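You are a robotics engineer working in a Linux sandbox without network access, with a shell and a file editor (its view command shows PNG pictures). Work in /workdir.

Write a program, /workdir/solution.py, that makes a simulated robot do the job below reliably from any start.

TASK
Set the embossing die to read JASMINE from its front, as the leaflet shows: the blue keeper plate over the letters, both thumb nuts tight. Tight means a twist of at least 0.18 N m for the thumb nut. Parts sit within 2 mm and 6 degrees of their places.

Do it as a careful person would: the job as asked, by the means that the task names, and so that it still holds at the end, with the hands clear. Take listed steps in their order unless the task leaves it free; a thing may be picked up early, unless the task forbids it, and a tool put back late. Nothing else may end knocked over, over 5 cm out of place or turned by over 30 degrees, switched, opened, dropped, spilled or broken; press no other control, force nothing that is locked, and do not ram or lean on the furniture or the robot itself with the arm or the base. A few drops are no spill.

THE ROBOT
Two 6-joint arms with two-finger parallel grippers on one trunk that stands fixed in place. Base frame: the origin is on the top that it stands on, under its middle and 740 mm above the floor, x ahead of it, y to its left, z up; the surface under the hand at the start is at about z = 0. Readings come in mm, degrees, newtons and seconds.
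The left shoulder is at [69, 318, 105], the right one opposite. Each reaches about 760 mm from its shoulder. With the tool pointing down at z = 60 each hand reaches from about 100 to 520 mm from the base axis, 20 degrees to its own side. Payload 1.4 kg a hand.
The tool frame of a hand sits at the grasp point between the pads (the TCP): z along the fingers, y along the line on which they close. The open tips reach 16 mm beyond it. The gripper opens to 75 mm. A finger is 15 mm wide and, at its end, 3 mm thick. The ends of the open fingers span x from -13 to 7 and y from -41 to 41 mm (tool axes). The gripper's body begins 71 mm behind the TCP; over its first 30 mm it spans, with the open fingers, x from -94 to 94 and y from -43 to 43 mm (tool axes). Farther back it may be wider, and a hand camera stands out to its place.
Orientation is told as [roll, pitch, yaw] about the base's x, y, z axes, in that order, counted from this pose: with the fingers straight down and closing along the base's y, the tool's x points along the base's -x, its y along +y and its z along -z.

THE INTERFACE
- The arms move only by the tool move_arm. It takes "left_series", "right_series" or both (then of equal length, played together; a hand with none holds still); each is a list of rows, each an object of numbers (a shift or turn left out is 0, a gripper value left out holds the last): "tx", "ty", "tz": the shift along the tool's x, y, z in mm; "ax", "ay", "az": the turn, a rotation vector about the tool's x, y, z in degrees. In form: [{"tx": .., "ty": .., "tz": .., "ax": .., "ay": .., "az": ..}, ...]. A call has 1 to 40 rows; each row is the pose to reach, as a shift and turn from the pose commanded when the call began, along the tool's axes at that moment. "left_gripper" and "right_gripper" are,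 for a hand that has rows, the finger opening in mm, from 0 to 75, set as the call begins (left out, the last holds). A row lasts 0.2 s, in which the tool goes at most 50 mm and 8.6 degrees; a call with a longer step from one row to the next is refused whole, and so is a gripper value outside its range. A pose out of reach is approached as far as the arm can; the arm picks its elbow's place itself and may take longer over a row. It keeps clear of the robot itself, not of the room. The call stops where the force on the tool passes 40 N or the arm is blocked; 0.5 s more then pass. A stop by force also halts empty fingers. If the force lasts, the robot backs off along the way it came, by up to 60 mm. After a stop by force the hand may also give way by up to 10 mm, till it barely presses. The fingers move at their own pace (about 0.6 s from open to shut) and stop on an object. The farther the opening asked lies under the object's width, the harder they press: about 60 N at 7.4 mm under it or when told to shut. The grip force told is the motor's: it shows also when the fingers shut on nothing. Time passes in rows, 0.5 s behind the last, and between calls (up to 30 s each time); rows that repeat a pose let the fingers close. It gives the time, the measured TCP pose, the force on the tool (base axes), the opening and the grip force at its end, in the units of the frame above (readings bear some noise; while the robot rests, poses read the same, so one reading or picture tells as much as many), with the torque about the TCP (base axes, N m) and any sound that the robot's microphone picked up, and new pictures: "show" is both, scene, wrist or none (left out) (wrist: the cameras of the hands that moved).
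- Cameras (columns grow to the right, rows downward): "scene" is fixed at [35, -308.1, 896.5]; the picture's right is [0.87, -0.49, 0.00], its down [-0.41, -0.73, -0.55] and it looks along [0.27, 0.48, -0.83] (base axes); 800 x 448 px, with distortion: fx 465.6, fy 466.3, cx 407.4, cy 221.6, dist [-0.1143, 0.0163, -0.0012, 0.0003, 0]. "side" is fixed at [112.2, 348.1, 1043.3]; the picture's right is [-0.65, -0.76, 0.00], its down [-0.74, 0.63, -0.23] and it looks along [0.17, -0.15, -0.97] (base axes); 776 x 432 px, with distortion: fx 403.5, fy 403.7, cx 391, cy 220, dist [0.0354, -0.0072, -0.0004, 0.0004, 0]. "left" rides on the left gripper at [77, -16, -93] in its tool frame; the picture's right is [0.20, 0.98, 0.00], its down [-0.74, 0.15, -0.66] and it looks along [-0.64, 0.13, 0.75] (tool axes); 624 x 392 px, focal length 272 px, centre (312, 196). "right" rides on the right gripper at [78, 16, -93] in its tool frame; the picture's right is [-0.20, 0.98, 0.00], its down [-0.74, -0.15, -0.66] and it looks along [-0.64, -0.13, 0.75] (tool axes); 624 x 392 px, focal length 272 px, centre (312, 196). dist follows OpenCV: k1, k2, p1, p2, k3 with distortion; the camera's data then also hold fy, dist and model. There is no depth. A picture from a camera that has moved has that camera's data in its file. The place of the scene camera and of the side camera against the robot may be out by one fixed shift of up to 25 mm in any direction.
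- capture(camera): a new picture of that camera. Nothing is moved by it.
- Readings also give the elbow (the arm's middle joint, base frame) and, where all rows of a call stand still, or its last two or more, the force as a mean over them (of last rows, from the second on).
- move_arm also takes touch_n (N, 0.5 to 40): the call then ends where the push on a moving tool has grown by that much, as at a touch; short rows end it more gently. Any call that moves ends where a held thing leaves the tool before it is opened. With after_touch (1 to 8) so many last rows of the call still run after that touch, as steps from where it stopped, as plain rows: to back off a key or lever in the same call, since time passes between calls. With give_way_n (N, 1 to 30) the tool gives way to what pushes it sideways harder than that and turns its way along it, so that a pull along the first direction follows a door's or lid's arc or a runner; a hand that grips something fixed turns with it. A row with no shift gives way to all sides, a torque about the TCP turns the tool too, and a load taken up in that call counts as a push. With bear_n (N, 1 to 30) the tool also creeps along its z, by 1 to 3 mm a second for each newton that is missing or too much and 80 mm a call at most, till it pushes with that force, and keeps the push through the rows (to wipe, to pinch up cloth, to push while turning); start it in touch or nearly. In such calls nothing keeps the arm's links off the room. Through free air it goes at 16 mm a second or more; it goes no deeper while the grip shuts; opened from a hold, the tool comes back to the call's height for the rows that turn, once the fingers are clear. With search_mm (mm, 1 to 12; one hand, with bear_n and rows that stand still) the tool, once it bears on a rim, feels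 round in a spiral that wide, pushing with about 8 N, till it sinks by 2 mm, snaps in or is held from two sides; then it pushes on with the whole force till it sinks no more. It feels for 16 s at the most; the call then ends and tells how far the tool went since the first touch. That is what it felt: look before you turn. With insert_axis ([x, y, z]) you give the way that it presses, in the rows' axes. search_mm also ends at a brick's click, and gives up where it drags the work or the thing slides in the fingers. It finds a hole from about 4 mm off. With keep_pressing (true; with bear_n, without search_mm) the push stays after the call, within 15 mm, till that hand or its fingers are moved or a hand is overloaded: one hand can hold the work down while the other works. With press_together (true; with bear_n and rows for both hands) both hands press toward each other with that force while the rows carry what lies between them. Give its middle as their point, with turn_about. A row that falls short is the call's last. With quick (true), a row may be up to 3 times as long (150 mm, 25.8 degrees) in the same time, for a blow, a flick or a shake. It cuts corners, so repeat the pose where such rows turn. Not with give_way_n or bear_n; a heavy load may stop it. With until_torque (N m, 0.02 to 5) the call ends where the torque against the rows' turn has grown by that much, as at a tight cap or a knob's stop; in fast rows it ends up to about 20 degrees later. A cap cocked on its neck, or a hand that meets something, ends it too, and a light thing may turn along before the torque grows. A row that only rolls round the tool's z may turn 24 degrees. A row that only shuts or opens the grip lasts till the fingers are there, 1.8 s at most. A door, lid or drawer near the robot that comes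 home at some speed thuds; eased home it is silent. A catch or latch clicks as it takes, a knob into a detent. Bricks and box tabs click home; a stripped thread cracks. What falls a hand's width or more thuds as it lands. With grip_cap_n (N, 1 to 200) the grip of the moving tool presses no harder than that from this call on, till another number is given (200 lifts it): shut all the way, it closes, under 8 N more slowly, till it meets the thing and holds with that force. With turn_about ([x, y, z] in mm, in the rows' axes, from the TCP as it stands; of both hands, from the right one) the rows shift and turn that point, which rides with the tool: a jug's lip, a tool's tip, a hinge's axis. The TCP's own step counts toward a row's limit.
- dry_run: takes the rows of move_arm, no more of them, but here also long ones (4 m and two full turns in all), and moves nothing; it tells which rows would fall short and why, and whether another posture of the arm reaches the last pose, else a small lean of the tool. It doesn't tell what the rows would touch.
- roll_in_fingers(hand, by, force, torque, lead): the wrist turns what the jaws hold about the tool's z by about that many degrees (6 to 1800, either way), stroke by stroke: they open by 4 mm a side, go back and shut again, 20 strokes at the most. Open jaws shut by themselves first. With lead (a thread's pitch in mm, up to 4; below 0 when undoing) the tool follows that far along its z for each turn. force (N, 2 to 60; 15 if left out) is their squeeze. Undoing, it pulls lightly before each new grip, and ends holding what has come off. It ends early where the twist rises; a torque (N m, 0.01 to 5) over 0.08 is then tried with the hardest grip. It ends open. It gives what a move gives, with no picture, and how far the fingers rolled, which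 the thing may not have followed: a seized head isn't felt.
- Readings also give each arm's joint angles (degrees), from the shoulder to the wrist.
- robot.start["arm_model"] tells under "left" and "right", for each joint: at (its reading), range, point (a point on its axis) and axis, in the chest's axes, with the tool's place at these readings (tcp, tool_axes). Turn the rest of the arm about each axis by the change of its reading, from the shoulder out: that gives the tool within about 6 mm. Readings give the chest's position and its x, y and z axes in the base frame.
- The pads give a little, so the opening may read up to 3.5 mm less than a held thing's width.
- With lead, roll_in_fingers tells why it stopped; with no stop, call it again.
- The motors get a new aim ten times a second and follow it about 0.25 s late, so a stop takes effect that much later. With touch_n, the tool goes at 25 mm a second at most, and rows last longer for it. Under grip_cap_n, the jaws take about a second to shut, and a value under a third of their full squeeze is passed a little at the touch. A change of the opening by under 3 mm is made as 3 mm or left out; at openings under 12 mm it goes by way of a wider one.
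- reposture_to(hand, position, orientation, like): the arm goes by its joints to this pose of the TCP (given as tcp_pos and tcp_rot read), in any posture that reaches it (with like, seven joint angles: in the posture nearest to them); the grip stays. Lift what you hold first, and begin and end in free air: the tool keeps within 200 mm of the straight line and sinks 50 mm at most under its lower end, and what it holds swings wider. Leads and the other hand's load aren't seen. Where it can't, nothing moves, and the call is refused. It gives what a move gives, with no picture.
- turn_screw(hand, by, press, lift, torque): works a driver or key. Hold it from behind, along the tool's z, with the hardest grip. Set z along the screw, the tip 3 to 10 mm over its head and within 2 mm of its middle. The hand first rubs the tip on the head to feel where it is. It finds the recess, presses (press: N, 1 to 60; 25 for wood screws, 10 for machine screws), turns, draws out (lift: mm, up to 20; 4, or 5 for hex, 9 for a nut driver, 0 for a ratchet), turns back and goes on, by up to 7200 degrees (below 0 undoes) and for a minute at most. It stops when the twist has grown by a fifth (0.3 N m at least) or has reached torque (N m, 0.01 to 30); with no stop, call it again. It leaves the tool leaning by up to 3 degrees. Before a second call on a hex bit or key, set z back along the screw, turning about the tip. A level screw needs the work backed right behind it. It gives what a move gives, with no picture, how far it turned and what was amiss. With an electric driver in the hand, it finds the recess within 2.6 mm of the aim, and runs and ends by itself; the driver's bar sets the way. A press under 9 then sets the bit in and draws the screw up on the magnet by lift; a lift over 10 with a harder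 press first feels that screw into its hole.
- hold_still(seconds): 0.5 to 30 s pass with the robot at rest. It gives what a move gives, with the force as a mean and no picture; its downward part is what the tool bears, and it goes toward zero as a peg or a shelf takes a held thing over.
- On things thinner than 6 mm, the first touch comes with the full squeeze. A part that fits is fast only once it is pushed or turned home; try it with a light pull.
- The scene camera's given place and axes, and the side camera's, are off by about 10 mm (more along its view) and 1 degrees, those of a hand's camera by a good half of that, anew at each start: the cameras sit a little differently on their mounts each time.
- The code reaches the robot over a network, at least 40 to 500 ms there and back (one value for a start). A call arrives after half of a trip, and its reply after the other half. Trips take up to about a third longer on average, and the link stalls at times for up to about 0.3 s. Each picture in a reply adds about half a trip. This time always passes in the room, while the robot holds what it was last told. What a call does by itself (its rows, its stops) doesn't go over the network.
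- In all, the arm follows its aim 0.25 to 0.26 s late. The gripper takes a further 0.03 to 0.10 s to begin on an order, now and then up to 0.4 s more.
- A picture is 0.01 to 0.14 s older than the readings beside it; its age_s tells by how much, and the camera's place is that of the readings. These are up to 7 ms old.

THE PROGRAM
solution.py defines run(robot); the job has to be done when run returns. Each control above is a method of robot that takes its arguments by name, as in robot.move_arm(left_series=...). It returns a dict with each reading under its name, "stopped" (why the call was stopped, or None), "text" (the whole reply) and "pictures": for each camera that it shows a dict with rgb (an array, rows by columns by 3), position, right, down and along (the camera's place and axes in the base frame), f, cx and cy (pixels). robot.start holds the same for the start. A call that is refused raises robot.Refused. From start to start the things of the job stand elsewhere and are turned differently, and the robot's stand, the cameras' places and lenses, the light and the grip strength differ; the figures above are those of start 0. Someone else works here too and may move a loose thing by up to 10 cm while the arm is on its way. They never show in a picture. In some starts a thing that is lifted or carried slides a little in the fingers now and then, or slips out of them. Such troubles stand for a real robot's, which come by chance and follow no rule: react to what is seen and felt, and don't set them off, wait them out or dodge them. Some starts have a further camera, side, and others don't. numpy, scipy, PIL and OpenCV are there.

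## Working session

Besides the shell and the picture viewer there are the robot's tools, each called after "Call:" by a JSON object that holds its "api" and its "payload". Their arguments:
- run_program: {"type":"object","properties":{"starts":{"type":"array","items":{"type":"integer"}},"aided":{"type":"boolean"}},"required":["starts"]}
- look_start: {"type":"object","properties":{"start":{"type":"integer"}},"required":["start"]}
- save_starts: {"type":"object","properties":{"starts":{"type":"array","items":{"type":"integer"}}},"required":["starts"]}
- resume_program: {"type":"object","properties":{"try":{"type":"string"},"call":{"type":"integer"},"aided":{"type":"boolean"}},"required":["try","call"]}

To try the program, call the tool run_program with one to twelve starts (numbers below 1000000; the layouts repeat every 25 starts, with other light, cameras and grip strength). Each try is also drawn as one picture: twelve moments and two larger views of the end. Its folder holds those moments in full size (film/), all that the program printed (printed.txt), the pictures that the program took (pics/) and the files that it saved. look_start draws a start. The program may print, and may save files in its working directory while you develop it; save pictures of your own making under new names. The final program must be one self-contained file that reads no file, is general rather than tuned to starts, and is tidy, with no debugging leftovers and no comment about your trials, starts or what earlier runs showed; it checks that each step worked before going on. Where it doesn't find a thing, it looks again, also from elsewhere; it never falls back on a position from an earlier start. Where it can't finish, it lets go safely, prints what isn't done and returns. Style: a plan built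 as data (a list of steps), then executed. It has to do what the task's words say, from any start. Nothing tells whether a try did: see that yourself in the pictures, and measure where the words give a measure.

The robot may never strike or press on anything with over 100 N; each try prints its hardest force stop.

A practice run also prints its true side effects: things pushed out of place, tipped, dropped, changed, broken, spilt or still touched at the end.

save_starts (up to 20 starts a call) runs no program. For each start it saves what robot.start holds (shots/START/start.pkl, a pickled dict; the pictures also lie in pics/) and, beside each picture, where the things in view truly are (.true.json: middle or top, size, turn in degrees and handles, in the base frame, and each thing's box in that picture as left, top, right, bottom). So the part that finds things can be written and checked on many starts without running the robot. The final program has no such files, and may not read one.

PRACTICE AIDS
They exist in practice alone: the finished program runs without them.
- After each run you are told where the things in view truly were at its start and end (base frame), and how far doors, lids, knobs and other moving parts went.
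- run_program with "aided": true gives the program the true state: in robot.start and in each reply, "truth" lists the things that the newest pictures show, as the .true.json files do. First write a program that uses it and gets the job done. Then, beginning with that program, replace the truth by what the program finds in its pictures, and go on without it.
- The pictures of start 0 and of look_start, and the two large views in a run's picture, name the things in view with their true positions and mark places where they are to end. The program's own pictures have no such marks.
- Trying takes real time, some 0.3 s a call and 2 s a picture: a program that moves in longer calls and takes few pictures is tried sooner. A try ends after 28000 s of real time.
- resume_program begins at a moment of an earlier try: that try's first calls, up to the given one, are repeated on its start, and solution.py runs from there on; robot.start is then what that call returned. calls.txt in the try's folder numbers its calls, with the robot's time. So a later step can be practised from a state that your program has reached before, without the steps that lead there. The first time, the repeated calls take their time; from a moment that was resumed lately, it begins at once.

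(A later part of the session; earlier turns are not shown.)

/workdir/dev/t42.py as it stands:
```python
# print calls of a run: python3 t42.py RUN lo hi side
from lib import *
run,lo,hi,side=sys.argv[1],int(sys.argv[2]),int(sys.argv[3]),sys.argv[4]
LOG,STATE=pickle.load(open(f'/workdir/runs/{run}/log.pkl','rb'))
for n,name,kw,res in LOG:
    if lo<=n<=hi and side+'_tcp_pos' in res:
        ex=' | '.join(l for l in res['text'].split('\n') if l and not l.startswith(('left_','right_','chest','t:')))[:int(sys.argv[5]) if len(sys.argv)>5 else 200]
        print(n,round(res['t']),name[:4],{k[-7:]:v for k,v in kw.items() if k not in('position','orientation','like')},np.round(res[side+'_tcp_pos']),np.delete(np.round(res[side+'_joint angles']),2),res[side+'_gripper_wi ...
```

```bash
cd /workdir && ls runs/055_start108/pics | grep png | tr '\n' ' ' | cut -c1-1200; echo; ls runs/055_start108/film; sed -n '/fetch the far/,$p' runs/056_start108/out.txt | cut -c1-190 | tail -45
```

```text
000_left.png 000_right.png 000_scene.png 000_side.png 006_scene.png 007_side.png 011_right.png 013_right.png 015_right.png 017_right.png 021_right.png 024_right.png 027_right.png 031_right.png 038_right.png 046_left.png 049_left.png 050_left.png 053_left.png 056_left.png 059_left.png 061_left.png 064_left.png 066_left.png 069_left.png 071_left.png 073_left.png 076_left.png 081_right.png 084_right.png 087_right.png 092_right.png 095_right.png 109_right.png 112_right.png 117_right.png 121_right.png 124_right.png 139_right.png 144_left.png 149_left.png 159_left.png 162_right.png 167_right.png 170_right.png 175_right.png 177_right.png 178_right.png 185_right.png 189_right.png 193_right.png 198_right.png 205_right.png 207_right.png 212_right.png 216_right.png 224_right.png 229_right.png 233_right.png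 238_right.png 245_right.png 251_right.png 255_right.png 260_right.png 263_right.png 269_right.png 275_right.png 283_right.png 285_right.png 288_right.png 293_right.png 297_right.png 305_right.png 310_right.png 314_right.png 319_right.png 322_right.png 329_right.png 

00_0s.png
01_27s.png
02_60s.png
03_106s.png
04_137s.png
05_185s.png
06_240s.png
07_309s.png
08_389s.png
09_540s.png
10_672s.png
11_827s.png
[62|200s] ===== fetch the far parts
[62|200s] move nut right cost 6.6 tilt 66 spot [ 510. -160.    0.] 0 rim True
[64|218s] spot r nut 20 [-3.23 -2.21  0.24 -0.45  0.13 -0.02] 0.91 64 [725. -96.   0.] 0 [([768.0, -14.0, 9.0], -86.0, 0), ([732.0, -84.0, 9.0], -15.0, 0)]
[68|226s] again [-0.83  0.31 -1.33 -0.06 -0.09  0.  ] 0.23 15
[71|233s] again [-0.28 -0.37  0.09  0.01 -0.09  0.  ] 0.17 11
[74|241s] again [-0.27  0.08  0.17 -0.06  0.   -0.  ] 0.19 12
[77|248s] again [-0.35  0.24 -0.08 -0.02 -0.05  0.  ] 0.15 10
[80|258s] play 2 0 None w 0.0 41.7 [ 0.    0.07 -0.02] [-2.8 -0.7  2.4] 
[86|270s] spot r nut 150 [10.23  8.68 -2.87 -0.07 -0.03  0.02] 0.96 75 [735. -87.   0.] 0 [([768.0, -14.0, 9.0], -86.0, 0), ([739.0, -76.0, 9.0], -18.0, 0)]
[86|270s] move nut right cost 6.9 tilt 66 spot [ 480. -160.    0.] 30 rim True
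[88|286s] spot r nut 20 [-4.21 -1.36 -0.2  -0.13  0.3  -0.03] 0.87 67 [731. -88.   0.] 0 [([768.0, -14.0, 9.0], -86.0, 0), ([739.0, -76.0, 9.0], -18.0, 0)]
[91|293s] again [-0.46  0.2   0.09 -0.04 -0.09  0.  ] 0.17 11
[94|300s] play 2 0 None w 11.3 56.9 [-0.01 -0.02 -0.01] [-4.2 -0.7  4. ] 
[101|316s] set down nut lean 0 [ 480. -160.    0.]
[103|321s] spot r nut 150 [ -0.28   2.25  -4.71  -0.66   0.01 -30.  ] 0.85 62 [ 480. -158.    0.] 0 [([768.0, -14.0, 9.0], -86.0, 0), ([488.0, -151.0, 9.0], 13.0, 0)]
[103|321s] move nut right cost 7.0 tilt 66 spot [ 510. -250.    0.] 0 rim True
[105|338s] spot r nut 20 [-4.35 -3.08  0.07 -0.29  0.23  0.  ] 0.87 66 [763. -26.   0.] 0 [([768.0, -14.0, 9.0], -86.0, 0), ([488.0, -151.0, 9.0], 13.0, 0)]
[110|349s] again [-0.63  1.46 -0.33 -0.09 -0.07  0.  ] 0.18 12
[114|358s] again [-0.23 -2.25  0.6   0.13  0.04 -0.  ] 0.21 13
[117|365s] again [-0.57  1.3  -0.37 -0.06 -0.02  0.  ] 0.05 3
[120|376s] play 2 0 None w 10.9 56.3 [-0.01  0.03  0.04] [-5.1 -1.4  2.7] 
[128|395s] set down nut lean 0 [ 510. -250.    0.]
[130|400s] spot r nut 150 [-0.05  7.59 -5.41 -0.59  0.74  0.01] 0.88 64 [ 510. -242.    0.] 0 [([519.0, -234.0, 9.0], -85.0, 0), ([488.0, -151.0, 9.0], 13.0, 0)]
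[130|400s] move plate left cost 9.2 tilt 66 spot [ 390.  -250.    12.5] -60 rim True
[134|421s] spot l plate 20 [-0.95 -3.82 -0.4   0.03 -0.14 -0.13] 0.77 317 [749.  95.  14.] -26 ([752.0, 102.0, 18.0], -25.0, 0)
[137|428s] again [-0.33  0.49  0.25  0.05 -0.16 -0.2 ] 0.95 220
[140|436s] play 2 0 None w 0.0 43.6 [-0.04  0.03  0.01] [-1.9  0.8  2.5] 
[146|449s] spot l plate 150 [10.83  8.01  0.08  0.16  0.14 -8.91] 0.84 316 [760. 103.  14.] -35 ([762.0, 108.0, 18.0], -34.0, 0)
[146|449s] move plate right cost 10.1 tilt 66 spot [ 540.  -370.    12.5] -30 rim True
[149|471s] spot r plate 20 [-2.72 -5.95  1.17  0.24  0.04 -0.52] 0.94 227 [757.  97.  14.] -35 ([762.0, 108.0, 18.0], -34.0, 0)
[153|482s] again [-0.17  0.22  0.1   0.29 -0.29 -0.02] 0.94 292
[156|493s] play 2 0 None w 9.0 57.1 [-0.23 -0.67  0.11] [-3.5 -0.4  3.7] 
[164|522s] set down plate lean 0 [ 540.  -370.    12.5]
[166|526s] spot r plate 150 [ 10.55 -26.18  -1.85  -0.05   0.17  -9.99] 0.74 327 [ 551. -396.    0.] -40 ([562.0, -386.0, 4.0], -39.0, 0)
[166|526s] done: fetch the far parts
[166|526s] ===== set the letter J
[166|526s] real 480.02258133888245 cpu 97.032829139
```

```bash
cd /workdir && ls runs/056_start108/ov | tail -22; ls runs/056_start108/pics | grep png | tail -14; cat dev/ov.py; python3 dev/t42.py 056_start108 132 143 left 2>&1 | cut -c1-260
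```

```text
0060_spot_nut.jpg
0062_spot_nut.jpg
0064_spot_nut.jpg
0068_again.jpg
0071_again.jpg
0074_again.jpg
0077_again.jpg
0086_spot_nut.jpg
0088_spot_nut.jpg
0091_again.jpg
0103_spot_nut.jpg
0105_spot_nut.jpg
0110_again.jpg
0114_again.jpg
0117_again.jpg
0130_spot_nut.jpg
0134_spot_plate.jpg
0137_again.jpg
0146_spot_plate.jpg
0149_spot_plate.jpg
0153_again.jpg
0166_spot_plate.jpg
115_right.png
118_right.png
132_right.png
134_right.png
140_right.png
145_right.png
148_right.png
163_right.png
167_left.png
171_left.png
181_left.png
185_right.png
189_right.png
203_right.png
import sys,glob,cv2
sys.path.insert(0,'/workdir/dev')
from lib import sheet
run,cols,wd=sys.argv[1],int(sys.argv[2]),int(sys.argv[3]);ims=[]
for p in sys.argv[4:]:
    for f in sorted(glob.glob(f'/workdir/runs/{run}/{p}' if '/' in p else f'/workdir/runs/{run}/ov/*{p}*')):
        im=cv2.imread(f);im=cv2.resize(im,(wd,int(wd*im.shape[0]/im.shape[1])),interpolation=cv2.INTER_AREA);cv2.putText(im,f.split('/')[-1][:-4],(4,14),0,.5,(0,255,255),1);ims.append(im)
sheet(ims,cols)
132 419 move {'gripper': 22.0} [626. 144. 114.] [ 28.  39.  88. -10. 127. -65.] 22.2 left joints allow a turn about the tool's z of: [50.0, -180.0]
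133 420 move {'gripper': 22.0} [614. 136.  57.] [ 30.  44.  90. -12. 128. -63.] 22.2 left joints allow a turn about the tool's z of: [50.0, -180.0]
134 421 move {'show': 'wrist'} [614. 136.  56.] [ 30.  44.  90. -12. 128. -63.] 22.2 left joints allow a turn about the tool's z of: [50.0, -180.0]
135 424 move {} [613. 133.  20.] [ 30.  48.  92. -17. 128. -63.] 22.2 left joints allow a turn about the tool's z of: [50.0, -180.0]
136 427 move {} [614. 132.  20.] [ 30.  48.  91. -17. 128. -63.] 22.2 left joints allow a turn about the tool's z of: [50.0, -180.0]
137 428 move {'show': 'wrist'} [614. 132.  20.] [ 30.  48.  91. -17. 128. -63.] 22.2 left joints allow a turn about the tool's z of: [50.0, -180.0]
138 431 move {} [626. 132.  16.] [ 30.  50.  88. -16. 127. -64.] 21.8 left joints allow a turn about the tool's z of: [50.0, -180.0]
139 434 move {} [640. 133.  16.] [ 28.  52.  84. -14. 125. -65.] 21.8 left joints allow a turn about the tool's z of: [50.0, -180.0]
140 436 move {'gripper': 0.0} [641. 142.   7.] [ 28.  53.  84. -14. 126. -65.] 0.0 left joints allow a turn about the tool's z of: [50.0, -180.0]
141 437 move {'gripper': 22.0} [645. 142.  16.] [ 28.  53.  83. -15. 127. -65.] 21.8 left joints allow a turn about the tool's z of: [50.0, -180.0]
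142 438 move {} [640. 142.  18.] [ 28.  52.  85. -16. 126. -64.] 21.8 left joints allow a turn about the tool's z of: [50.0, -180.0]
143 441 move {} [614. 133.  18.] [ 30.  48.  91. -18. 128. -63.] 21.8 left joints allow a turn about the tool's z of: [50.0, -180.0]
```

```bash
cd /workdir && cat src/50_hand.py
```

```text
# ---------------------------------------------------------------- one arm and its hand

# What is wrong with an arm's readings: six joint offsets, six sags, six plays,
# an offset of the tool, and a shift of the base.
ERROR_MEAN = np.r_[np.zeros(12), -0.2, np.zeros(14)]
ERROR_SPREAD = np.array([1.5, 1.5, 2, 3.5, 3, 2.5, 0.01, 0.6, 0.6, 0.8, 0.8, 0.4,
                         0.15, 0.1, 0.1, 0.1, 0.15, 0.15, 1.2, 1.2, 1.5, 0.5, 0.5, 0.5, 5, 5, 0.5])
LAG = np.array([0.2, 0.7, 0.5, 0.45, 0.3, 0.4])  # how far friction keeps the joints behind their command
TREMOR = np.array([0.3, 0.7, -0.7, 0.55, 0.4, 0.5])  # a shake of the joints that just overcomes it
STIFFNESS = np.array([80, 80, 80, 10, 10, 10]) * np.radians(1000)  # N mm a degree
STRETCHED = 60.0  # with the elbow bent less than this, the arm swings for long after a move
WEIGHTS = {"block": 0.4, "nut": 0.7, "plate": 1.85}


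class Trouble(Exception):
    """A step did not go as it should."""


class Unreachable(Trouble):
    """An arm cannot get to a pose."""


def levers(side, joints, point=(0, 0, 0)):
    """The torque on each joint from a unit weight at a point of the tool."""
    links = link_poses(side, joints)
    return np.stack([(apply(link, axis) - link[..., :3, 3]) * np.cross(UP, apply(links[-1], point) - link[..., :3, 3])
                     for link, axis in zip(links, joint_layout(side)[1])], -2).sum(-1)


def joint_errors(side, joints, errors, push=0.0):
    return errors[..., :6] + errors[..., 6:12] * levers(side, joints) / 300 + errors[..., 12:18] * push


def true_tool(side, joints, errors, push=0.0):
    tool = link_poses(side, joints + joint_errors(side, joints, errors, push))[-1] @ nudge(errors[..., 18:24])
    return shifted(tool, errors[..., 24:])


def camera_of(picture):
    return pose(picture["position"], Rotation.from_matrix(
        np.array([picture[k] for k in ("right", "down", "along")]).T).as_matrix())


class Hand:
    """Moves an arm in true poses, and keeps track of its readings, its command and what it holds."""

    def __init__(self, robot, side, things):
        self.robot, self.side, self.things = robot, side, things
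        self.other, self.load = None, None
        self.hold, self.source = None, None  # the load's pose in the tool's frame, and where it was taken from
        self.parked, self.doubt = False, 4.0  # doubt: by how many degrees the tool may be misread
        self.shyness = 0.0  # grows whenever the robot finds that the hand comes too close to its body
        self.trail, self.dice = [], np.random.default_rng(0)  # the last waypoints, and a source of new ones
        self.errors, self.command, self.anchored = ERROR_MEAN, None, False
        self.note(robot.start)
        self.command = self.reading
        self.mount = self.told_mount = inverse(self.reading) @ camera_of(robot.start["pictures"][side])
        self.goal, self.open_view = self.tool, View(robot.start["pictures"][side])
        mask_fingers(self.open_view, self.mount, 75)

    def note(self, reply):
        def told(name):
            return reply[f"{self.side}_{name}"]
        self.reply, self.width, self.force = reply, told("gripper_width"), np.array(told("wrist_force"))
        self.torque = np.array(told("wrist_torque"))
        axes = Rotation.from_euler("xyz", told("tcp_rot"), degrees=True).as_matrix() @ TOOL_DOWN
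        self.reading = pose(told("tcp_pos"), axes)
        self.joints = solve_joints(self.side, self.reading)
        if not np.isfinite(self.joints).all():
            self.joints = np.delete(np.array(told("joint angles"), float), 2)
        self.push = np.zeros(6) if self.command is None else np.nan_to_num(
            np.tanh((solve_joints(self.side, self.command) - self.joints) / 0.3))

    @property
    def tool(self):
        return true_tool(self.side, self.joints, self.errors, self.push)

    @property
    def base(self):
        return joint_layout(self.side)[0][0]

    def aim(self, tool):
        """The joint readings at which the tool truly has this pose."""
        joints = solve_joints(self.side, shifted(tool, -self.errors[24:]) @ inverse(nudge(self.errors[18:24])))
        return joints - joint_errors(self.side, joints - self.errors[:6], self.errors)

    # -------- what is possible

    def balls(self, joints, opening=None, loaded=True):
        load = self.load if loaded else None
        extra = [np.c_[apply(self.hold, load.balls()[:, :3]), load.balls()[:, 3]]] if load else []
        joints = np.atleast_2d(joints)
        return arm_balls(link_poses(self.side, joints + self.errors[:6]), true_tool(self.side, joints, self.errors),
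                         self.width if opening is None else opening, extra)

    def room(self, joints, opening=None, ignore=(), alone=False, wary=0.0):
        """How far the arm keeps from everything in each posture; alone leaves out the other arm and the load."""
        centres, radii = self.other.balls(self.other.joints)
        others = None if alone else (centres[0][radii > 18], radii[radii > 18] + 25)
        things = [thing for thing in self.things if thing not in (self.load, self.other.load, *ignore)]
        balls = self.balls(joints, opening, not alone)
        return np.minimum(clearance(*balls, things, others, wary), own_clearance(*balls) - self.shyness - wary)

    def sees(self, tools, points):
        """For each pose of the tool: which of the points its camera has in view past the open fingers."""
        return View.sample(self.open_view.clear, self.open_view.pixels(apply(inverse(tools @ self.mount), points)))

    @staticmethod
    def leeway(joints, elbow=19):
        """How many degrees each posture keeps from the ends of the joints' ranges and from a straight elbow."""
        limits = JOINT_LIMITS.copy()
        limits[2, 0], limits[4] = elbow, limits[4] + (8, -8)
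        return np.nan_to_num(np.minimum(joints - limits[:, 0], limits[:, 1] - joints).min(-1), nan=-99)

    def eased(self, tool, slack=0.0):
        """The pose or, to bring it within reach, one that leans a little or lies up to slack mm nearer."""
        outward = rot((0, 0, np.degrees(np.arctan2(*(tool[:2, 3] - self.base[:2])[::-1]))))[:, 0]
        back, lean, _ = grid(np.linspace(0, slack, 7), (0, 3, -3, 6, -6, 10, -10), 0).T
        tools = moved(tool, np.c_[np.outer(-back, outward), np.outer(lean, np.cross(outward, UP))])
        return tools[np.argmin(back / 5 + np.abs(lean) + 20 * np.maximum(2 - self.leeway(self.aim(tools)), 0))]

    def way_to(self, goal):
        """Postures that lead from the present one to the goal without coming close to anything."""
        ends = np.array([self.joints, goal])
        tools, rooms = true_tool(self.side, ends, self.errors), self.room(ends)

        def roomy(postures, wanted):
            places = true_tool(self.side, postures, self.errors)[:, :3, 3]
            away = np.linalg.norm(places[:, None] - tools[:, :3, 3], axis=-1)
            wanted = wanted * (1.6 - 0.6 * ramp(postures[:, 2], STRETCHED - 15, STRETCHED + 15))
            return self.room(postures) >= np.minimum((rooms - 1.5 + wanted[:, None] * away / 180).min(1), wanted)

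        def passable(a, b, wanted=22):
            return all(roomy(between(a, b, step), wanted).all() for step in (7, 1.2))

        if passable(*ends):
            return ends
        nodes = list(self.trail)
        for tool, joints in zip(tools, ends):
            inward = (self.base - tool[:3, 3]) * (1, 1, 0)
            steps = [up * UP + back * inward / norm(inward) for up in (30, 70, 140, 230) for back in (0, 60, 140)]
            steps += [shift + 30 * UP for shift in grid((-70, 0, 70), (-70, 0, 70), 0)]
            nodes += list(self.aim(shifted(tool, steps)))
            nodes += [(joints[0], *bend, 90, joints[5])
                      for bend in ((-25, 135, 60), (-10, 90, 70), (15, 55, 70), (-15, 65, 65), (-30, 70, 45))]
        for wanted, count, least in ((22, 60, (-35, 45, 0)), (9, 80, (-45, 25, -20)), (4, 200, (-60, 20, -60))):
            nodes = np.vstack([nodes, self.dice.uniform((ends[:, 0].min() - 25, *least, 60, -90),
                                                        (ends[:, 0].max() + 25, 45, 145, 85, 120, 90), (count, 6))])
            nodes = nodes[self.leeway(nodes) > 2]
            way = shortest_way(np.vstack([ends[0], nodes[roomy(nodes, wanted)], goal]),
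                               functools.partial(passable, wanted=wanted), 5 * count)
            if way is not None:
                self.trail = [*self.trail[-8:], *way[1:-1]]
                return way
        raise Unreachable(f"the {self.side} arm finds no free way")

    # -------- moving

    def play(self, poses, opening=None, may_stop=False, **options):
        """Run rows through these poses, which are given as the arm reads them."""
        self.anchor()
        if opening is not None:
            options[f"{self.side}_gripper"] = float(opening)
        ends = np.concatenate([self.command[None], poses])
        parts = (np.linalg.norm(gap(ends[:-1], ends[1:]).reshape(-1, 2, 3), axis=2) / (48, 8.3)).max(1) // 1 + 1
        poses = [moved(a, gap(a, b) * (k + 1) / n) for a, b, n in zip(ends, ends[1:], parts) for k in range(int(n))]
        for first in range(0, len(poses), 40):
            part = np.array(poses[first:first + 40])
            steps = inverse(self.command) @ part
            rows = [dict(zip(("tx", "ty", "tz", "ax", "ay", "az"), row))
                    for row in np.c_[steps[:, :3, 3], rot_vector(steps)].tolist()]
            reply = self.robot.move_arm(**{f"{self.side}_series": rows}, **options)
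            self.command = part[-1]
            self.note(reply)
            if reply["stopped"] or "out of reach" in reply["text"]:
                self.anchored = False
                self.shyness = min(24.0, self.shyness + 6 * ("would meet" in reply["text"]))
                if reply["stopped"] and "blocked" not in reply["stopped"] and not may_stop:
                    raise Trouble(f"the {self.side} arm was stopped: {reply['stopped']}")
                if norm(gap(self.reading, poses[-1])[:3]) > 16 and not may_stop:
                    raise Unreachable(f"the {self.side} arm falls short")
                return reply["stopped"]
        return None

    def anchor(self):
        """After a call that fell short: command the pose that is read, so that the command is known again."""
        if not self.anchored:
            angles = Rotation.from_matrix(self.reading[:3, :3] @ TOOL_DOWN).as_euler("xyz", degrees=True)
            self.command = self.reading
            with contextlib.suppress(self.robot.Refused):
                self.note(self.robot.reposture_to(
                    hand=self.side, position=self.reading[:3, 3].tolist(), orientation=angles.tolist(),
                    like=self.reply[f"{self.side}_joint angles"]))
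                self.anchored = True

    def drive(self, postures, press=0.0, **options):
        """One row for each posture, commanded so that the soft joints bear the load and press down with press."""
        if self.load:
            postures = postures - WEIGHTS[self.load.kind] * levers(self.side, postures, self.hold[:3, 3]) / STIFFNESS
        postures = postures + press * levers(self.side, postures, TIP) / STIFFNESS
        return self.play(link_poses(self.side, postures)[-1], **options)

    def follow(self, postures, step=30.0, **options):
        """Move through postures, with rows of at most step mm that start and end gently and lead the friction."""
        postures = np.vstack([between(a, b, 0.5)[:-1] for a, b in zip(postures, postures[1:])] + [postures[-1]])
        poses = link_poses(self.side, postures)[-1]
        gaps = gap(poses[:-1], poses[1:])
        length = np.r_[0, np.cumsum(np.maximum.reduce([
            np.linalg.norm(gaps[:, :3], axis=1) / step, np.linalg.norm(gaps[:, 3:], axis=1) / 7,
            np.abs(np.diff(postures, axis=0)).max(1) / 8]))]
        speeds = np.convolve(np.ones(int(length[-1]) + 1), np.ones(5 if postures[:, 2].min() < STRETCHED else 2))
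        marks = np.r_[0, np.cumsum(speeds)] * length[-1] / speeds.sum()
        rows = np.stack([np.interp(marks, length, postures[:, k]) for k in range(6)], 1)
        leads = itertools.accumulate(np.diff(rows, axis=0), lambda lead, change: np.clip(lead + 4 * change, -LAG, LAG),
                                     initial=np.zeros(6))
        rows = rows[1:] + np.array(list(leads))[1:]
        return self.drive(np.vstack([rows] + [rows[-1]] * 7 * int(rows[-1, 2] < STRETCHED)), **options)

    def hoist(self):
        """Give a stretched arm room to swing in, by raising its shoulder."""
        postures = self.joints - np.outer(np.arange(0, 4.5, 0.5), (0, 1, 0, 0, 0, 0))
        best = np.argmax(np.minimum(self.room(postures), 38) - np.arange(len(postures)))
        if best > 1 and self.joints[2] < STRETCHED:
            self.follow(postures[[0, best]], 10)

    def travel(self, tool, parking=False, **options):
        """Move the tool to a pose by a free way, with the other arm parked."""
        goal = self.aim(tool)
        if self.leeway(goal) < 0:
            raise Unreachable(f"the {self.side} arm cannot reach that far")
        if not parking:
            self.other.park()
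        self.goal, self.parked = tool, False
        self.hoist()
        for tolerance in (2.5, 5, 5):
            way = self.way_to(goal)
            with contextlib.suppress(Unreachable):
                self.follow(way, 25.0 if self.load else 40.0, **options)
            if np.abs(self.joints - goal).max() < tolerance:
                return
            self.anchored = False
        raise Unreachable(f"the {self.side} arm falls short")

    def park(self):
        """Draw the arm back to its own side."""
        if not self.parked:
            postures = np.array([(-swing, -18, 108, 65, 90, 0) for swing in (50, 70, 90, 110)], float)
            best = postures[np.argmax(self.room(postures, 75, alone=True))]
            self.travel(true_tool(self.side, best, self.errors), parking=True)
            self.parked = True

    def line(self, start, end, count):
        postures = self.aim(moved(start, np.linspace(0, 1, count + 1)[:, None] * gap(start, end)))
        if self.leeway(postures[1:], elbow=15).min() < -1.5:
            raise Unreachable(f"the {self.side} arm cannot reach that far")
        return np.where(np.isfinite(postures), postures, self.joints)

    def glide(self, tool, step=10.0, **options):
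        """Move the tool in a straight line."""
        postures = self.line(self.tool, tool, int(norm(gap(self.tool, tool)) / 8) + 1)
        self.goal = tool
        return self.follow(postures, step, **options)

    def rise(self, height, step=8.0, **options):
        self.glide(self.eased(shifted(self.tool, height * UP)), step, **options)

    def settle(self, tool, within=1.0, height=1.5, tries=4):
        """Bring the tool to a pose close by: a dying tremor shakes off the joints' friction."""
        rest = np.zeros(8 if self.joints[2] < STRETCHED else 1)
        tremor = np.r_[np.linspace(2.4, 0.7, 11) * (-1) ** np.arange(11), rest][:, None] * TREMOR
        aim = tool
        for attempt in range(tries):
            miss = gap(self.tool, tool)
            if norm(miss[:2]) < within and abs(miss[2]) < height and norm(miss[3:]) < within:
                break
            aim = moved(aim, 0.8 * miss) if attempt else aim
            self.drive(self.line(self.tool, aim, 1)[-1] + tremor)
        self.goal = tool

    def grip(self, opening, **options):
        self.anchor()
        self.play([self.command] * 2, opening, **options)

    def look(self):
        """A view from the hand's camera, taken at rest."""
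        self.anchor()
        for _ in range(5):
            before = self.reading
            self.play([self.command], show="wrist")
            if norm(gap(before, self.reading)[:3]) < 1.5:
                break
        view = View(self.reply["pictures"][self.side], self.tool @ self.mount)
        view.opening = self.width
        mask_fingers(view, self.mount, self.width)
        return view

    def look_from(self, tool):
        self.travel(tool, opening=75)
        if self.mount is self.told_mount:
            self.learn_mount()
        return self.look()

    def learn_mount(self):
        """Find the camera's place on the tool, from the fingers nearly shut and open."""
        views = []
        for opening in (16, 75):
            self.grip(opening)
            views.insert(0, self.look())
            views[0].clear[:] = 1
        mount, share = find_mount(views, self.told_mount)
        self.mount = mount if share > 0.4 else self.told_mount.copy()


class Calibration:
    """Learns the arms' errors from sightings of things that lie level at a known height, and of the fixed die."""

    def __init__(self, hands):
        self.hands, self.sightings, self.die = hands, [], None

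    def add(self, hand, found, height, is_die=False):
        if sum(s[0] is hand and s[3] == is_die and norm(s[1] - hand.joints) < 6 for s in self.sightings) >= 2:
            return
        lever = np.eye(6)
        lever[:3, 3:] = np.radians(np.cross(np.eye(3), found.pose[:3, 3] - hand.tool[:3, 3]).T)
        spread = 6 * np.linalg.inv(found.information + np.eye(6) / 400) \
            + lever @ np.diag(np.array([0.5, 0.5, 0.6, 0.2, 0.2, 0.2]) ** 2) @ lever.T
        if not is_die:
            spread += np.diag([1e6, 1e6, 0, 0, 0, 1e6])
        elif self.die is None:
            self.die = np.r_[found.pose[:2, 3], yaw_of(found.pose)]
        self.sightings.append((hand, hand.joints, hand.push, is_die, inverse(hand.tool) @ found.pose,
                               flat(*found.pose[:2, 3], height, yaw_of(found.pose)),
                               np.linalg.inv(np.linalg.cholesky(spread))))
        self.solve()

    def turn_die(self):
        """The die turns out to stand the other way round."""
        half_turn = flat(0, 0, 0, 180)
        self.die[2] += 180
        self.sightings = [(*s[:4], s[4] @ half_turn, s[5] @ half_turn, s[6]) for s in self.sightings]

    def misses(self, errors, dies):
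        result = []
        for k, hand in enumerate(self.hands):
            own = [s[1:] for s in self.sightings if s[0] is hand]
            if own:
                joints, push, is_die, seen, level, weight = map(np.array, zip(*own))
                seen = true_tool(hand.side, joints, errors[:, k, None], push) @ seen
                result.append((weight @ gap(np.where(is_die[:, None, None], dies, level), seen)[..., None])[..., 0])
        return np.concatenate(result, 1)

    def solve(self):
        state = np.r_[self.hands[0].errors, self.hands[1].errors, np.zeros(3) if self.die is None else self.die]
        mean, prior = np.r_[ERROR_MEAN, ERROR_MEAN, state[-3:]], np.r_[ERROR_SPREAD, ERROR_SPREAD, [1e3] * 3] ** -2.0
        for turn in range(4):
            states = state + np.vstack([0 * state, 0.01 * np.eye(len(state))])
            misses = self.misses(states[:, :-3].reshape(len(states), 2, -1),
                                 flat(states[:, -3], states[:, -2], DIE_TOP, states[:, -1])[:, None])
            trust = np.repeat(1 / (1 + (misses[0] ** 2).sum(1) / (12 if turn else 400)), 6)
            slopes = (misses[1:] - misses[0]).reshape(len(state), -1) * 100
            state = state + np.linalg.solve((slopes * trust) @ slopes.T + np.diag(prior),
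                                            prior * (mean - state) - slopes @ (trust * misses[0].ravel()))
        self.hands[0].errors, self.hands[1].errors = state[:-3].reshape(2, -1)
        self.die = None if self.die is None else state[-3:]
```

```bash
cd /workdir && rm -f dev/m.png; python3 dev/ov.py 056_start108 2 780 0134_spot 0137_again 0146_spot 0149_spot 0153_again 0068_again
```

```text
(no output)
```

View /workdir/dev/m.png

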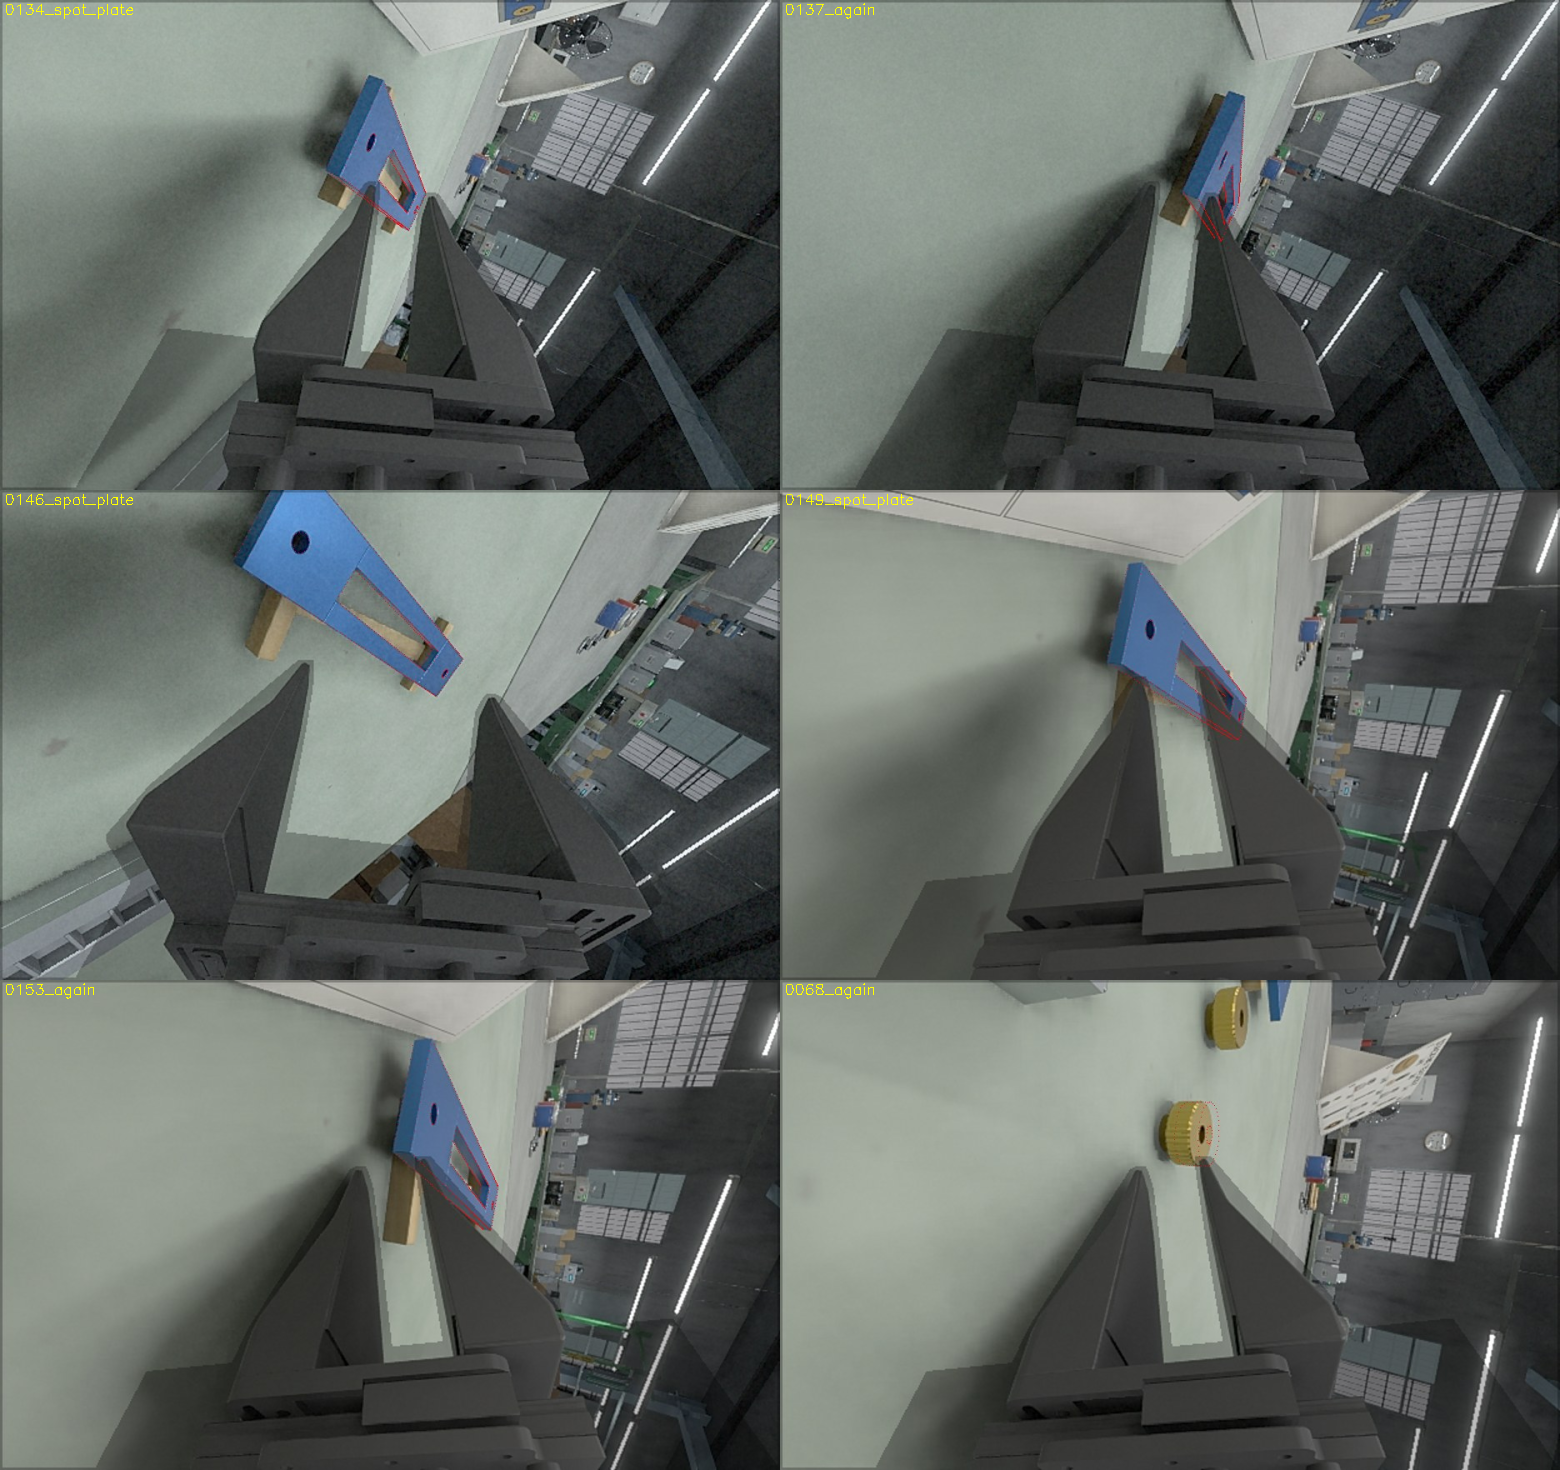

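```bash
cd /workdir && cat dev/t62.py; python3 dev/t62.py 056_start108 135 143 left 2>&1 | cut -c1-220; echo; python3 dev/t62.py 056_start108 152 158 right 2>&1 | cut -c1-220; echo;  python3 dev/t62.py 056_start108 76 83 right 2>&1 | cut -c1-220; echo;  python3 dev/t62.py 056_start108 90 96 right 2>&1 | cut -c1-220;  echo;  python3 dev/t62.py 056_start108 116 122 right 2>&1 | cut -c1-220
```

```text
from lib import *
np.set_printoptions(precision=1,suppress=True,linewidth=200)
run,side=sys.argv[1:3]
LOG,STATE=pickle.load(open(f'/workdir/runs/{run}/log.pkl','rb'))
L={n:(name,kw,res) for n,name,kw,res in LOG}
for r in sys.argv[3:]:
    lo,hi=map(int,r.split('-'));print()
    for n,s,cmd,rd,anch,_,F,Tq,w in STATE:
        if lo<=n<=hi and s==side:
            print(n,L[n][0][:4],'look' if 'show' in L[n][1] else '    ',rd[:3,3],solve_joints(side,rd),'cmd-rd',solve_joints(side,cmd)-solve_joints(side,rd),'F',F,w)
Traceback (most recent call last):
  File "/workdir/dev/t62.py", line 7, in <module>
    lo,hi=map(int,r.split('-'));print()
    ^^^^^
ValueError: not enough values to unpack (expected 2, got 1)

Traceback (most recent call last):
  File "/workdir/dev/t62.py", line 7, in <module>
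    lo,hi=map(int,r.split('-'));print()
    ^^^^^
ValueError: not enough values to unpack (expected 2, got 1)

Traceback (most recent call last):
  File "/workdir/dev/t62.py", line 7, in <module>
    lo,hi=map(int,r.split('-'));print()
    ^^^^^
ValueError: not enough values to unpack (expected 2, got 1)

Traceback (most recent call last):
  File "/workdir/dev/t62.py", line 7, in <module>
    lo,hi=map(int,r.split('-'));print()
    ^^^^^
ValueError: not enough values to unpack (expected 2, got 1)

Traceback (most recent call last):
  File "/workdir/dev/t62.py", line 7, in <module>
    lo,hi=map(int,r.split('-'));print()
    ^^^^^
ValueError: not enough values to unpack (expected 2, got 1)
```

```bash
cd /workdir && cat src/40_room.py; grep -n "rest" src/*.py | head -20
```

```text
# ---------------------------------------------------------------- the things on the bench, and room to move

SOLIDS = {
    "die": [(-126, 126, -32, 32, -DIE_TOP, 0), (-150, 150, -16, 16, -DIE_TOP, -12)]
           + [(x - 4, x + 4, -4, 4, 0, STUD_HEIGHT) for x in STUDS],
    "tray": [(-140, 140, -68, 68, 0, 4)] + [(-140, 140, y - 3, y + 3, 0, 14) for y in (-65, 65)]
            + [(x - 3, x + 3, -68, 68, 0, 14) for x in (-137, 137)],
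    "block": [(-8, 8, -12, 12, 0, 8.3), (-8, 8, -9, 9, 7, 29)],
    "rest": [(-91, 91, -7, 7, 0, 14)] + [(x - 6, x + 6, -36, 36, 0, 14) for x in (-85, 85)],
    "plate": PLATE_BOXES,
    "nut": [(-13.5, 13.5, -13.5, 13.5, 0, NUT_TOP)],
    "leaflet": [(-210, 210, 0.49 * z - 64, 127 - 0.2 * z, z, z + 19) for z in range(0, 266, 19)],
    "stand": [(-44, 44, -44, 44, 0, 110), (-192, -140, -26, 26, 548, 900)]
             + [(-0.35 * z - 14, 53 - 0.35 * z, -26, 26, z, z + 40) for z in range(110, 550, 40)]
             + [(24, 96, y - 102, y + 102, 0, 14) for y in (-300, 300)],
}
# Balls (x, y, z, radius) that cover a finger, y counted outward from its pad, and the rest of the hand.
FINGER_BALLS = np.array([(x, y, z, r) for xs, y, z, r in (
    ((4.5, -3), 1.5, 14.3, 2), ((4, -4, -11), 2.3, 6, 3), ((3, -8, -19), 3, -4, 4), ((2, -13, -27), 4, -15, 5.5),
    ((0, -19, -37), 7, -28, 8), ((-3, -26, -48), 10, -43, 11), ((-5, -30, -56, -80), 11, -60, 14)) for x in xs])
HAND_BALLS = np.array([(x, y, -82, 13) for x in (-77, -53, -29, -5) for y in (-35, 35)]
                      + [(x, y, -98, 27) for x in (-66, -20) for y in (-16, 16)]
                      + [(-44, 0, -130, 42), (-44, 0, -170, 45), (25, 0, -108, 20), (52, 0, -106, 20)]
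                      + [(84, y, -95, 11.5) for y in (-20, 0, 20)] + [(72, y, -108, 19) for y in (-15, 15)], float)
LINK_BALLS = [(1, (0, 0, z), 52) for z in (66, 132, 198)] + [(2, (0, 0, 0), 58)] \
    + [(2, (x, 0, 60), 50) for x in (45, 95, 145, 195, 245)] + [(3, (60, 0, 0), 52)]

ARM_FEET = np.array([(60, y, z) for y in (-300, 300) for z in (40, 105)])


class Thing:
    """Something on the bench. Its margin tells how far off its pose may be."""

    def __init__(self, kind, where, margin=0.0, letter=None):
        self.kind, self.pose, self.margin, self.letter = kind, where, margin, letter
        self.seat = None  # its place on the die, once it is there
        self.fallen = False  # it may lie any way up, and on top of other things
        self.misses = []  # the hands, and their poses, that have failed to take it

    def __str__(self):
        return f"letter {self.letter or 'block'}" if self.kind == "block" else self.kind

    @property
    def toppled(self):
        return self.fallen and self.kind in STANCES

    @property
    def middle(self):
        return apply(self.pose, MIDDLES[self.kind] * UP)

    def balls(self):
        """Balls that cover the thing while it is carried."""
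        if self.kind == "plate":
            return np.array([(x, y, 4, 6) for x in np.linspace(-119, 119, 13) for y in (-19, 19)])
        return np.array([(0, 0, 9, 13.0), (0, 0, 19 if self.kind == "block" else 9, 12)])

    def distance(self, points):
        boxes = np.array(SOLIDS[self.kind], float).reshape(-1, 3, 2)
        outside = np.abs(apply(inverse(self.pose), points)[..., None, :] - boxes.mean(2)) - np.ptp(boxes, axis=2) / 2
        distances = np.linalg.norm(np.maximum(outside, 0), axis=-1) + np.minimum(outside.max(-1), 0)
        return distances.min(-1) - self.margin

    def shape(self, held=False):
        if self.kind == "block":
            return block_shape(None if self.fallen else self.letter, ANY if held else LIGHT)
        return {"die": die_shape, "plate": plate_shape, "nut": nut_shape}[self.kind]

    def hides(self, points, eye):
        local = inverse(self.pose)
        return behind_boxes(apply(local, points), apply(local, eye), SOLIDS[self.kind], 0.5)


def corners_of(boxes):
    return np.array([corner for box in boxes for corner in itertools.product(*np.reshape(box, (3, 2)))])


def apart(thing, other):
    return norm(thing.pose[:2, 3] - other.pose[:2, 3])


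def arm_balls(links, tools, opening, extra=()):
    """Centres and radii of balls that cover an arm; extra balls ride with its tool."""
    finger = FINGER_BALLS + (0, opening / 2, 0, 0)
    hand = np.vstack([finger, finger * (1, -1, 1, 1), HAND_BALLS, *extra])
    centres = [apply(tools, hand[:, :3])] + [apply(links[k], at)[:, None] for k, at, _ in LINK_BALLS]
    return np.concatenate(centres, 1), np.r_[hand[:, 3], [radius for _, _, radius in LINK_BALLS]]


def clearance(centres, radii, things, others=None, wary=0.0, enough=60.0):
    """For each set of balls: how far it keeps from the bench top, other balls and the things, swollen by wary."""
    free = np.minimum(centres[..., 2] - radii, enough)
    for thing in things:
        extent = norm(np.abs(np.reshape(SOLIDS[thing.kind], (-1, 3, 2))).max((0, 2))) + thing.margin + enough
        near = np.linalg.norm(centres - thing.pose[:3, 3], axis=-1) - radii < extent
        if near.any():
            free[near] = np.minimum(free[near], thing.distance(centres[near]) - radii[np.nonzero(near)[1]] - wary)
    for centre, radius in zip(*others) if others else ():
        free = np.minimum(free, np.linalg.norm(centres - centre, axis=-1) - radii - radius)
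    return free.min(1)


def own_clearance(centres, radii):
    """For each set of balls: how far the hand keeps from its own upper arm and from the feet of both arms."""
    count = len(radii) - len(LINK_BALLS)
    hand, radii, upper_arm = centres[:, :count, None], radii[:count], centres[:, None, count:count + 3]
    return (np.minimum(np.linalg.norm(hand - upper_arm, axis=-1).min(2) - 68,
                       np.linalg.norm(hand - ARM_FEET, axis=-1).min(2) - 76) - radii).min(1)


def between(a, b, step):
    return np.linspace(a, b, int(np.abs(b - a).max() / step) + 2)


def shortest_way(nodes, passable, patience):
    """A short chain of passable joint-space legs from the first node to the last, or None."""
    lengths = np.linalg.norm((nodes[:, None] - nodes) * (1, 1, 0.8, 0.5, 0.4, 0.25), axis=-1)
    costs = lengths + lengths ** 2 / 60 + 4
    is_free = functools.lru_cache(None)(lambda a, b: passable(nodes[a], nodes[b]))
    for _ in range(patience):
        total, before = dijkstra(costs, indices=0, return_predecessors=True)
        if not np.isfinite(total[-1]):
            return None
        chain = [len(nodes) - 1]
        while chain[0]:
            chain.insert(0, before[chain[0]])
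        blocked = next((leg for leg in zip(chain, chain[1:]) if not is_free(*leg)), None)
        if blocked is None:
            way = [0]
            while way[-1] != chain[-1]:
                way.append(next(node for node in chain[::-1] if is_free(way[-1], node)))
            return nodes[way]
        costs[blocked] = costs[blocked[::-1]] = np.inf
    return None


src/40_room.py:9:    "rest": [(-91, 91, -7, 7, 0, 14)] + [(x - 6, x + 6, -36, 36, 0, 14) for x in (-85, 85)],
src/40_room.py:17:# Balls (x, y, z, radius) that cover a finger, y counted outward from its pad, and the rest of the hand.
src/50_hand.py:269:        rest = np.zeros(8 if self.joints[2] < STRETCHED else 1)
src/50_hand.py:270:        tremor = np.r_[np.linspace(2.4, 0.7, 11) * (-1) ** np.arange(11), rest][:, None] * TREMOR
src/50_hand.py:285:        """A view from the hand's camera, taken at rest."""
src/65_fallen.py:62:def nearest_twin(thing, where):
src/65_fallen.py:63:    """Of the poses that look just like this one: the nearest to the thing's own."""
src/70_bench.py:143:            self.things[:] = [other for other in self.things if other.kind != "rest"]
src/70_bench.py:144:            self.things.append(Thing("rest", levelled(thing.pose, 0)))
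src/70_bench.py:211:                thing.pose, thing.margin, thing.fallen = nearest_twin(thing, found.pose), 0, True
src/70_bench.py:320:            nearest = np.argmin(np.linalg.norm(places - last, axis=1) + 1e4 * ~unseen)
src/70_bench.py:321:            unseen[nearest] = False
src/70_bench.py:322:            yield places[nearest]
src/80_job.py:444:    def nearest():
src/80_job.py:448:        hand.follow(np.vstack([hand.joints, postures[nearest()::-1]]))
src/80_job.py:455:    return bool(stopped), nearest()
```

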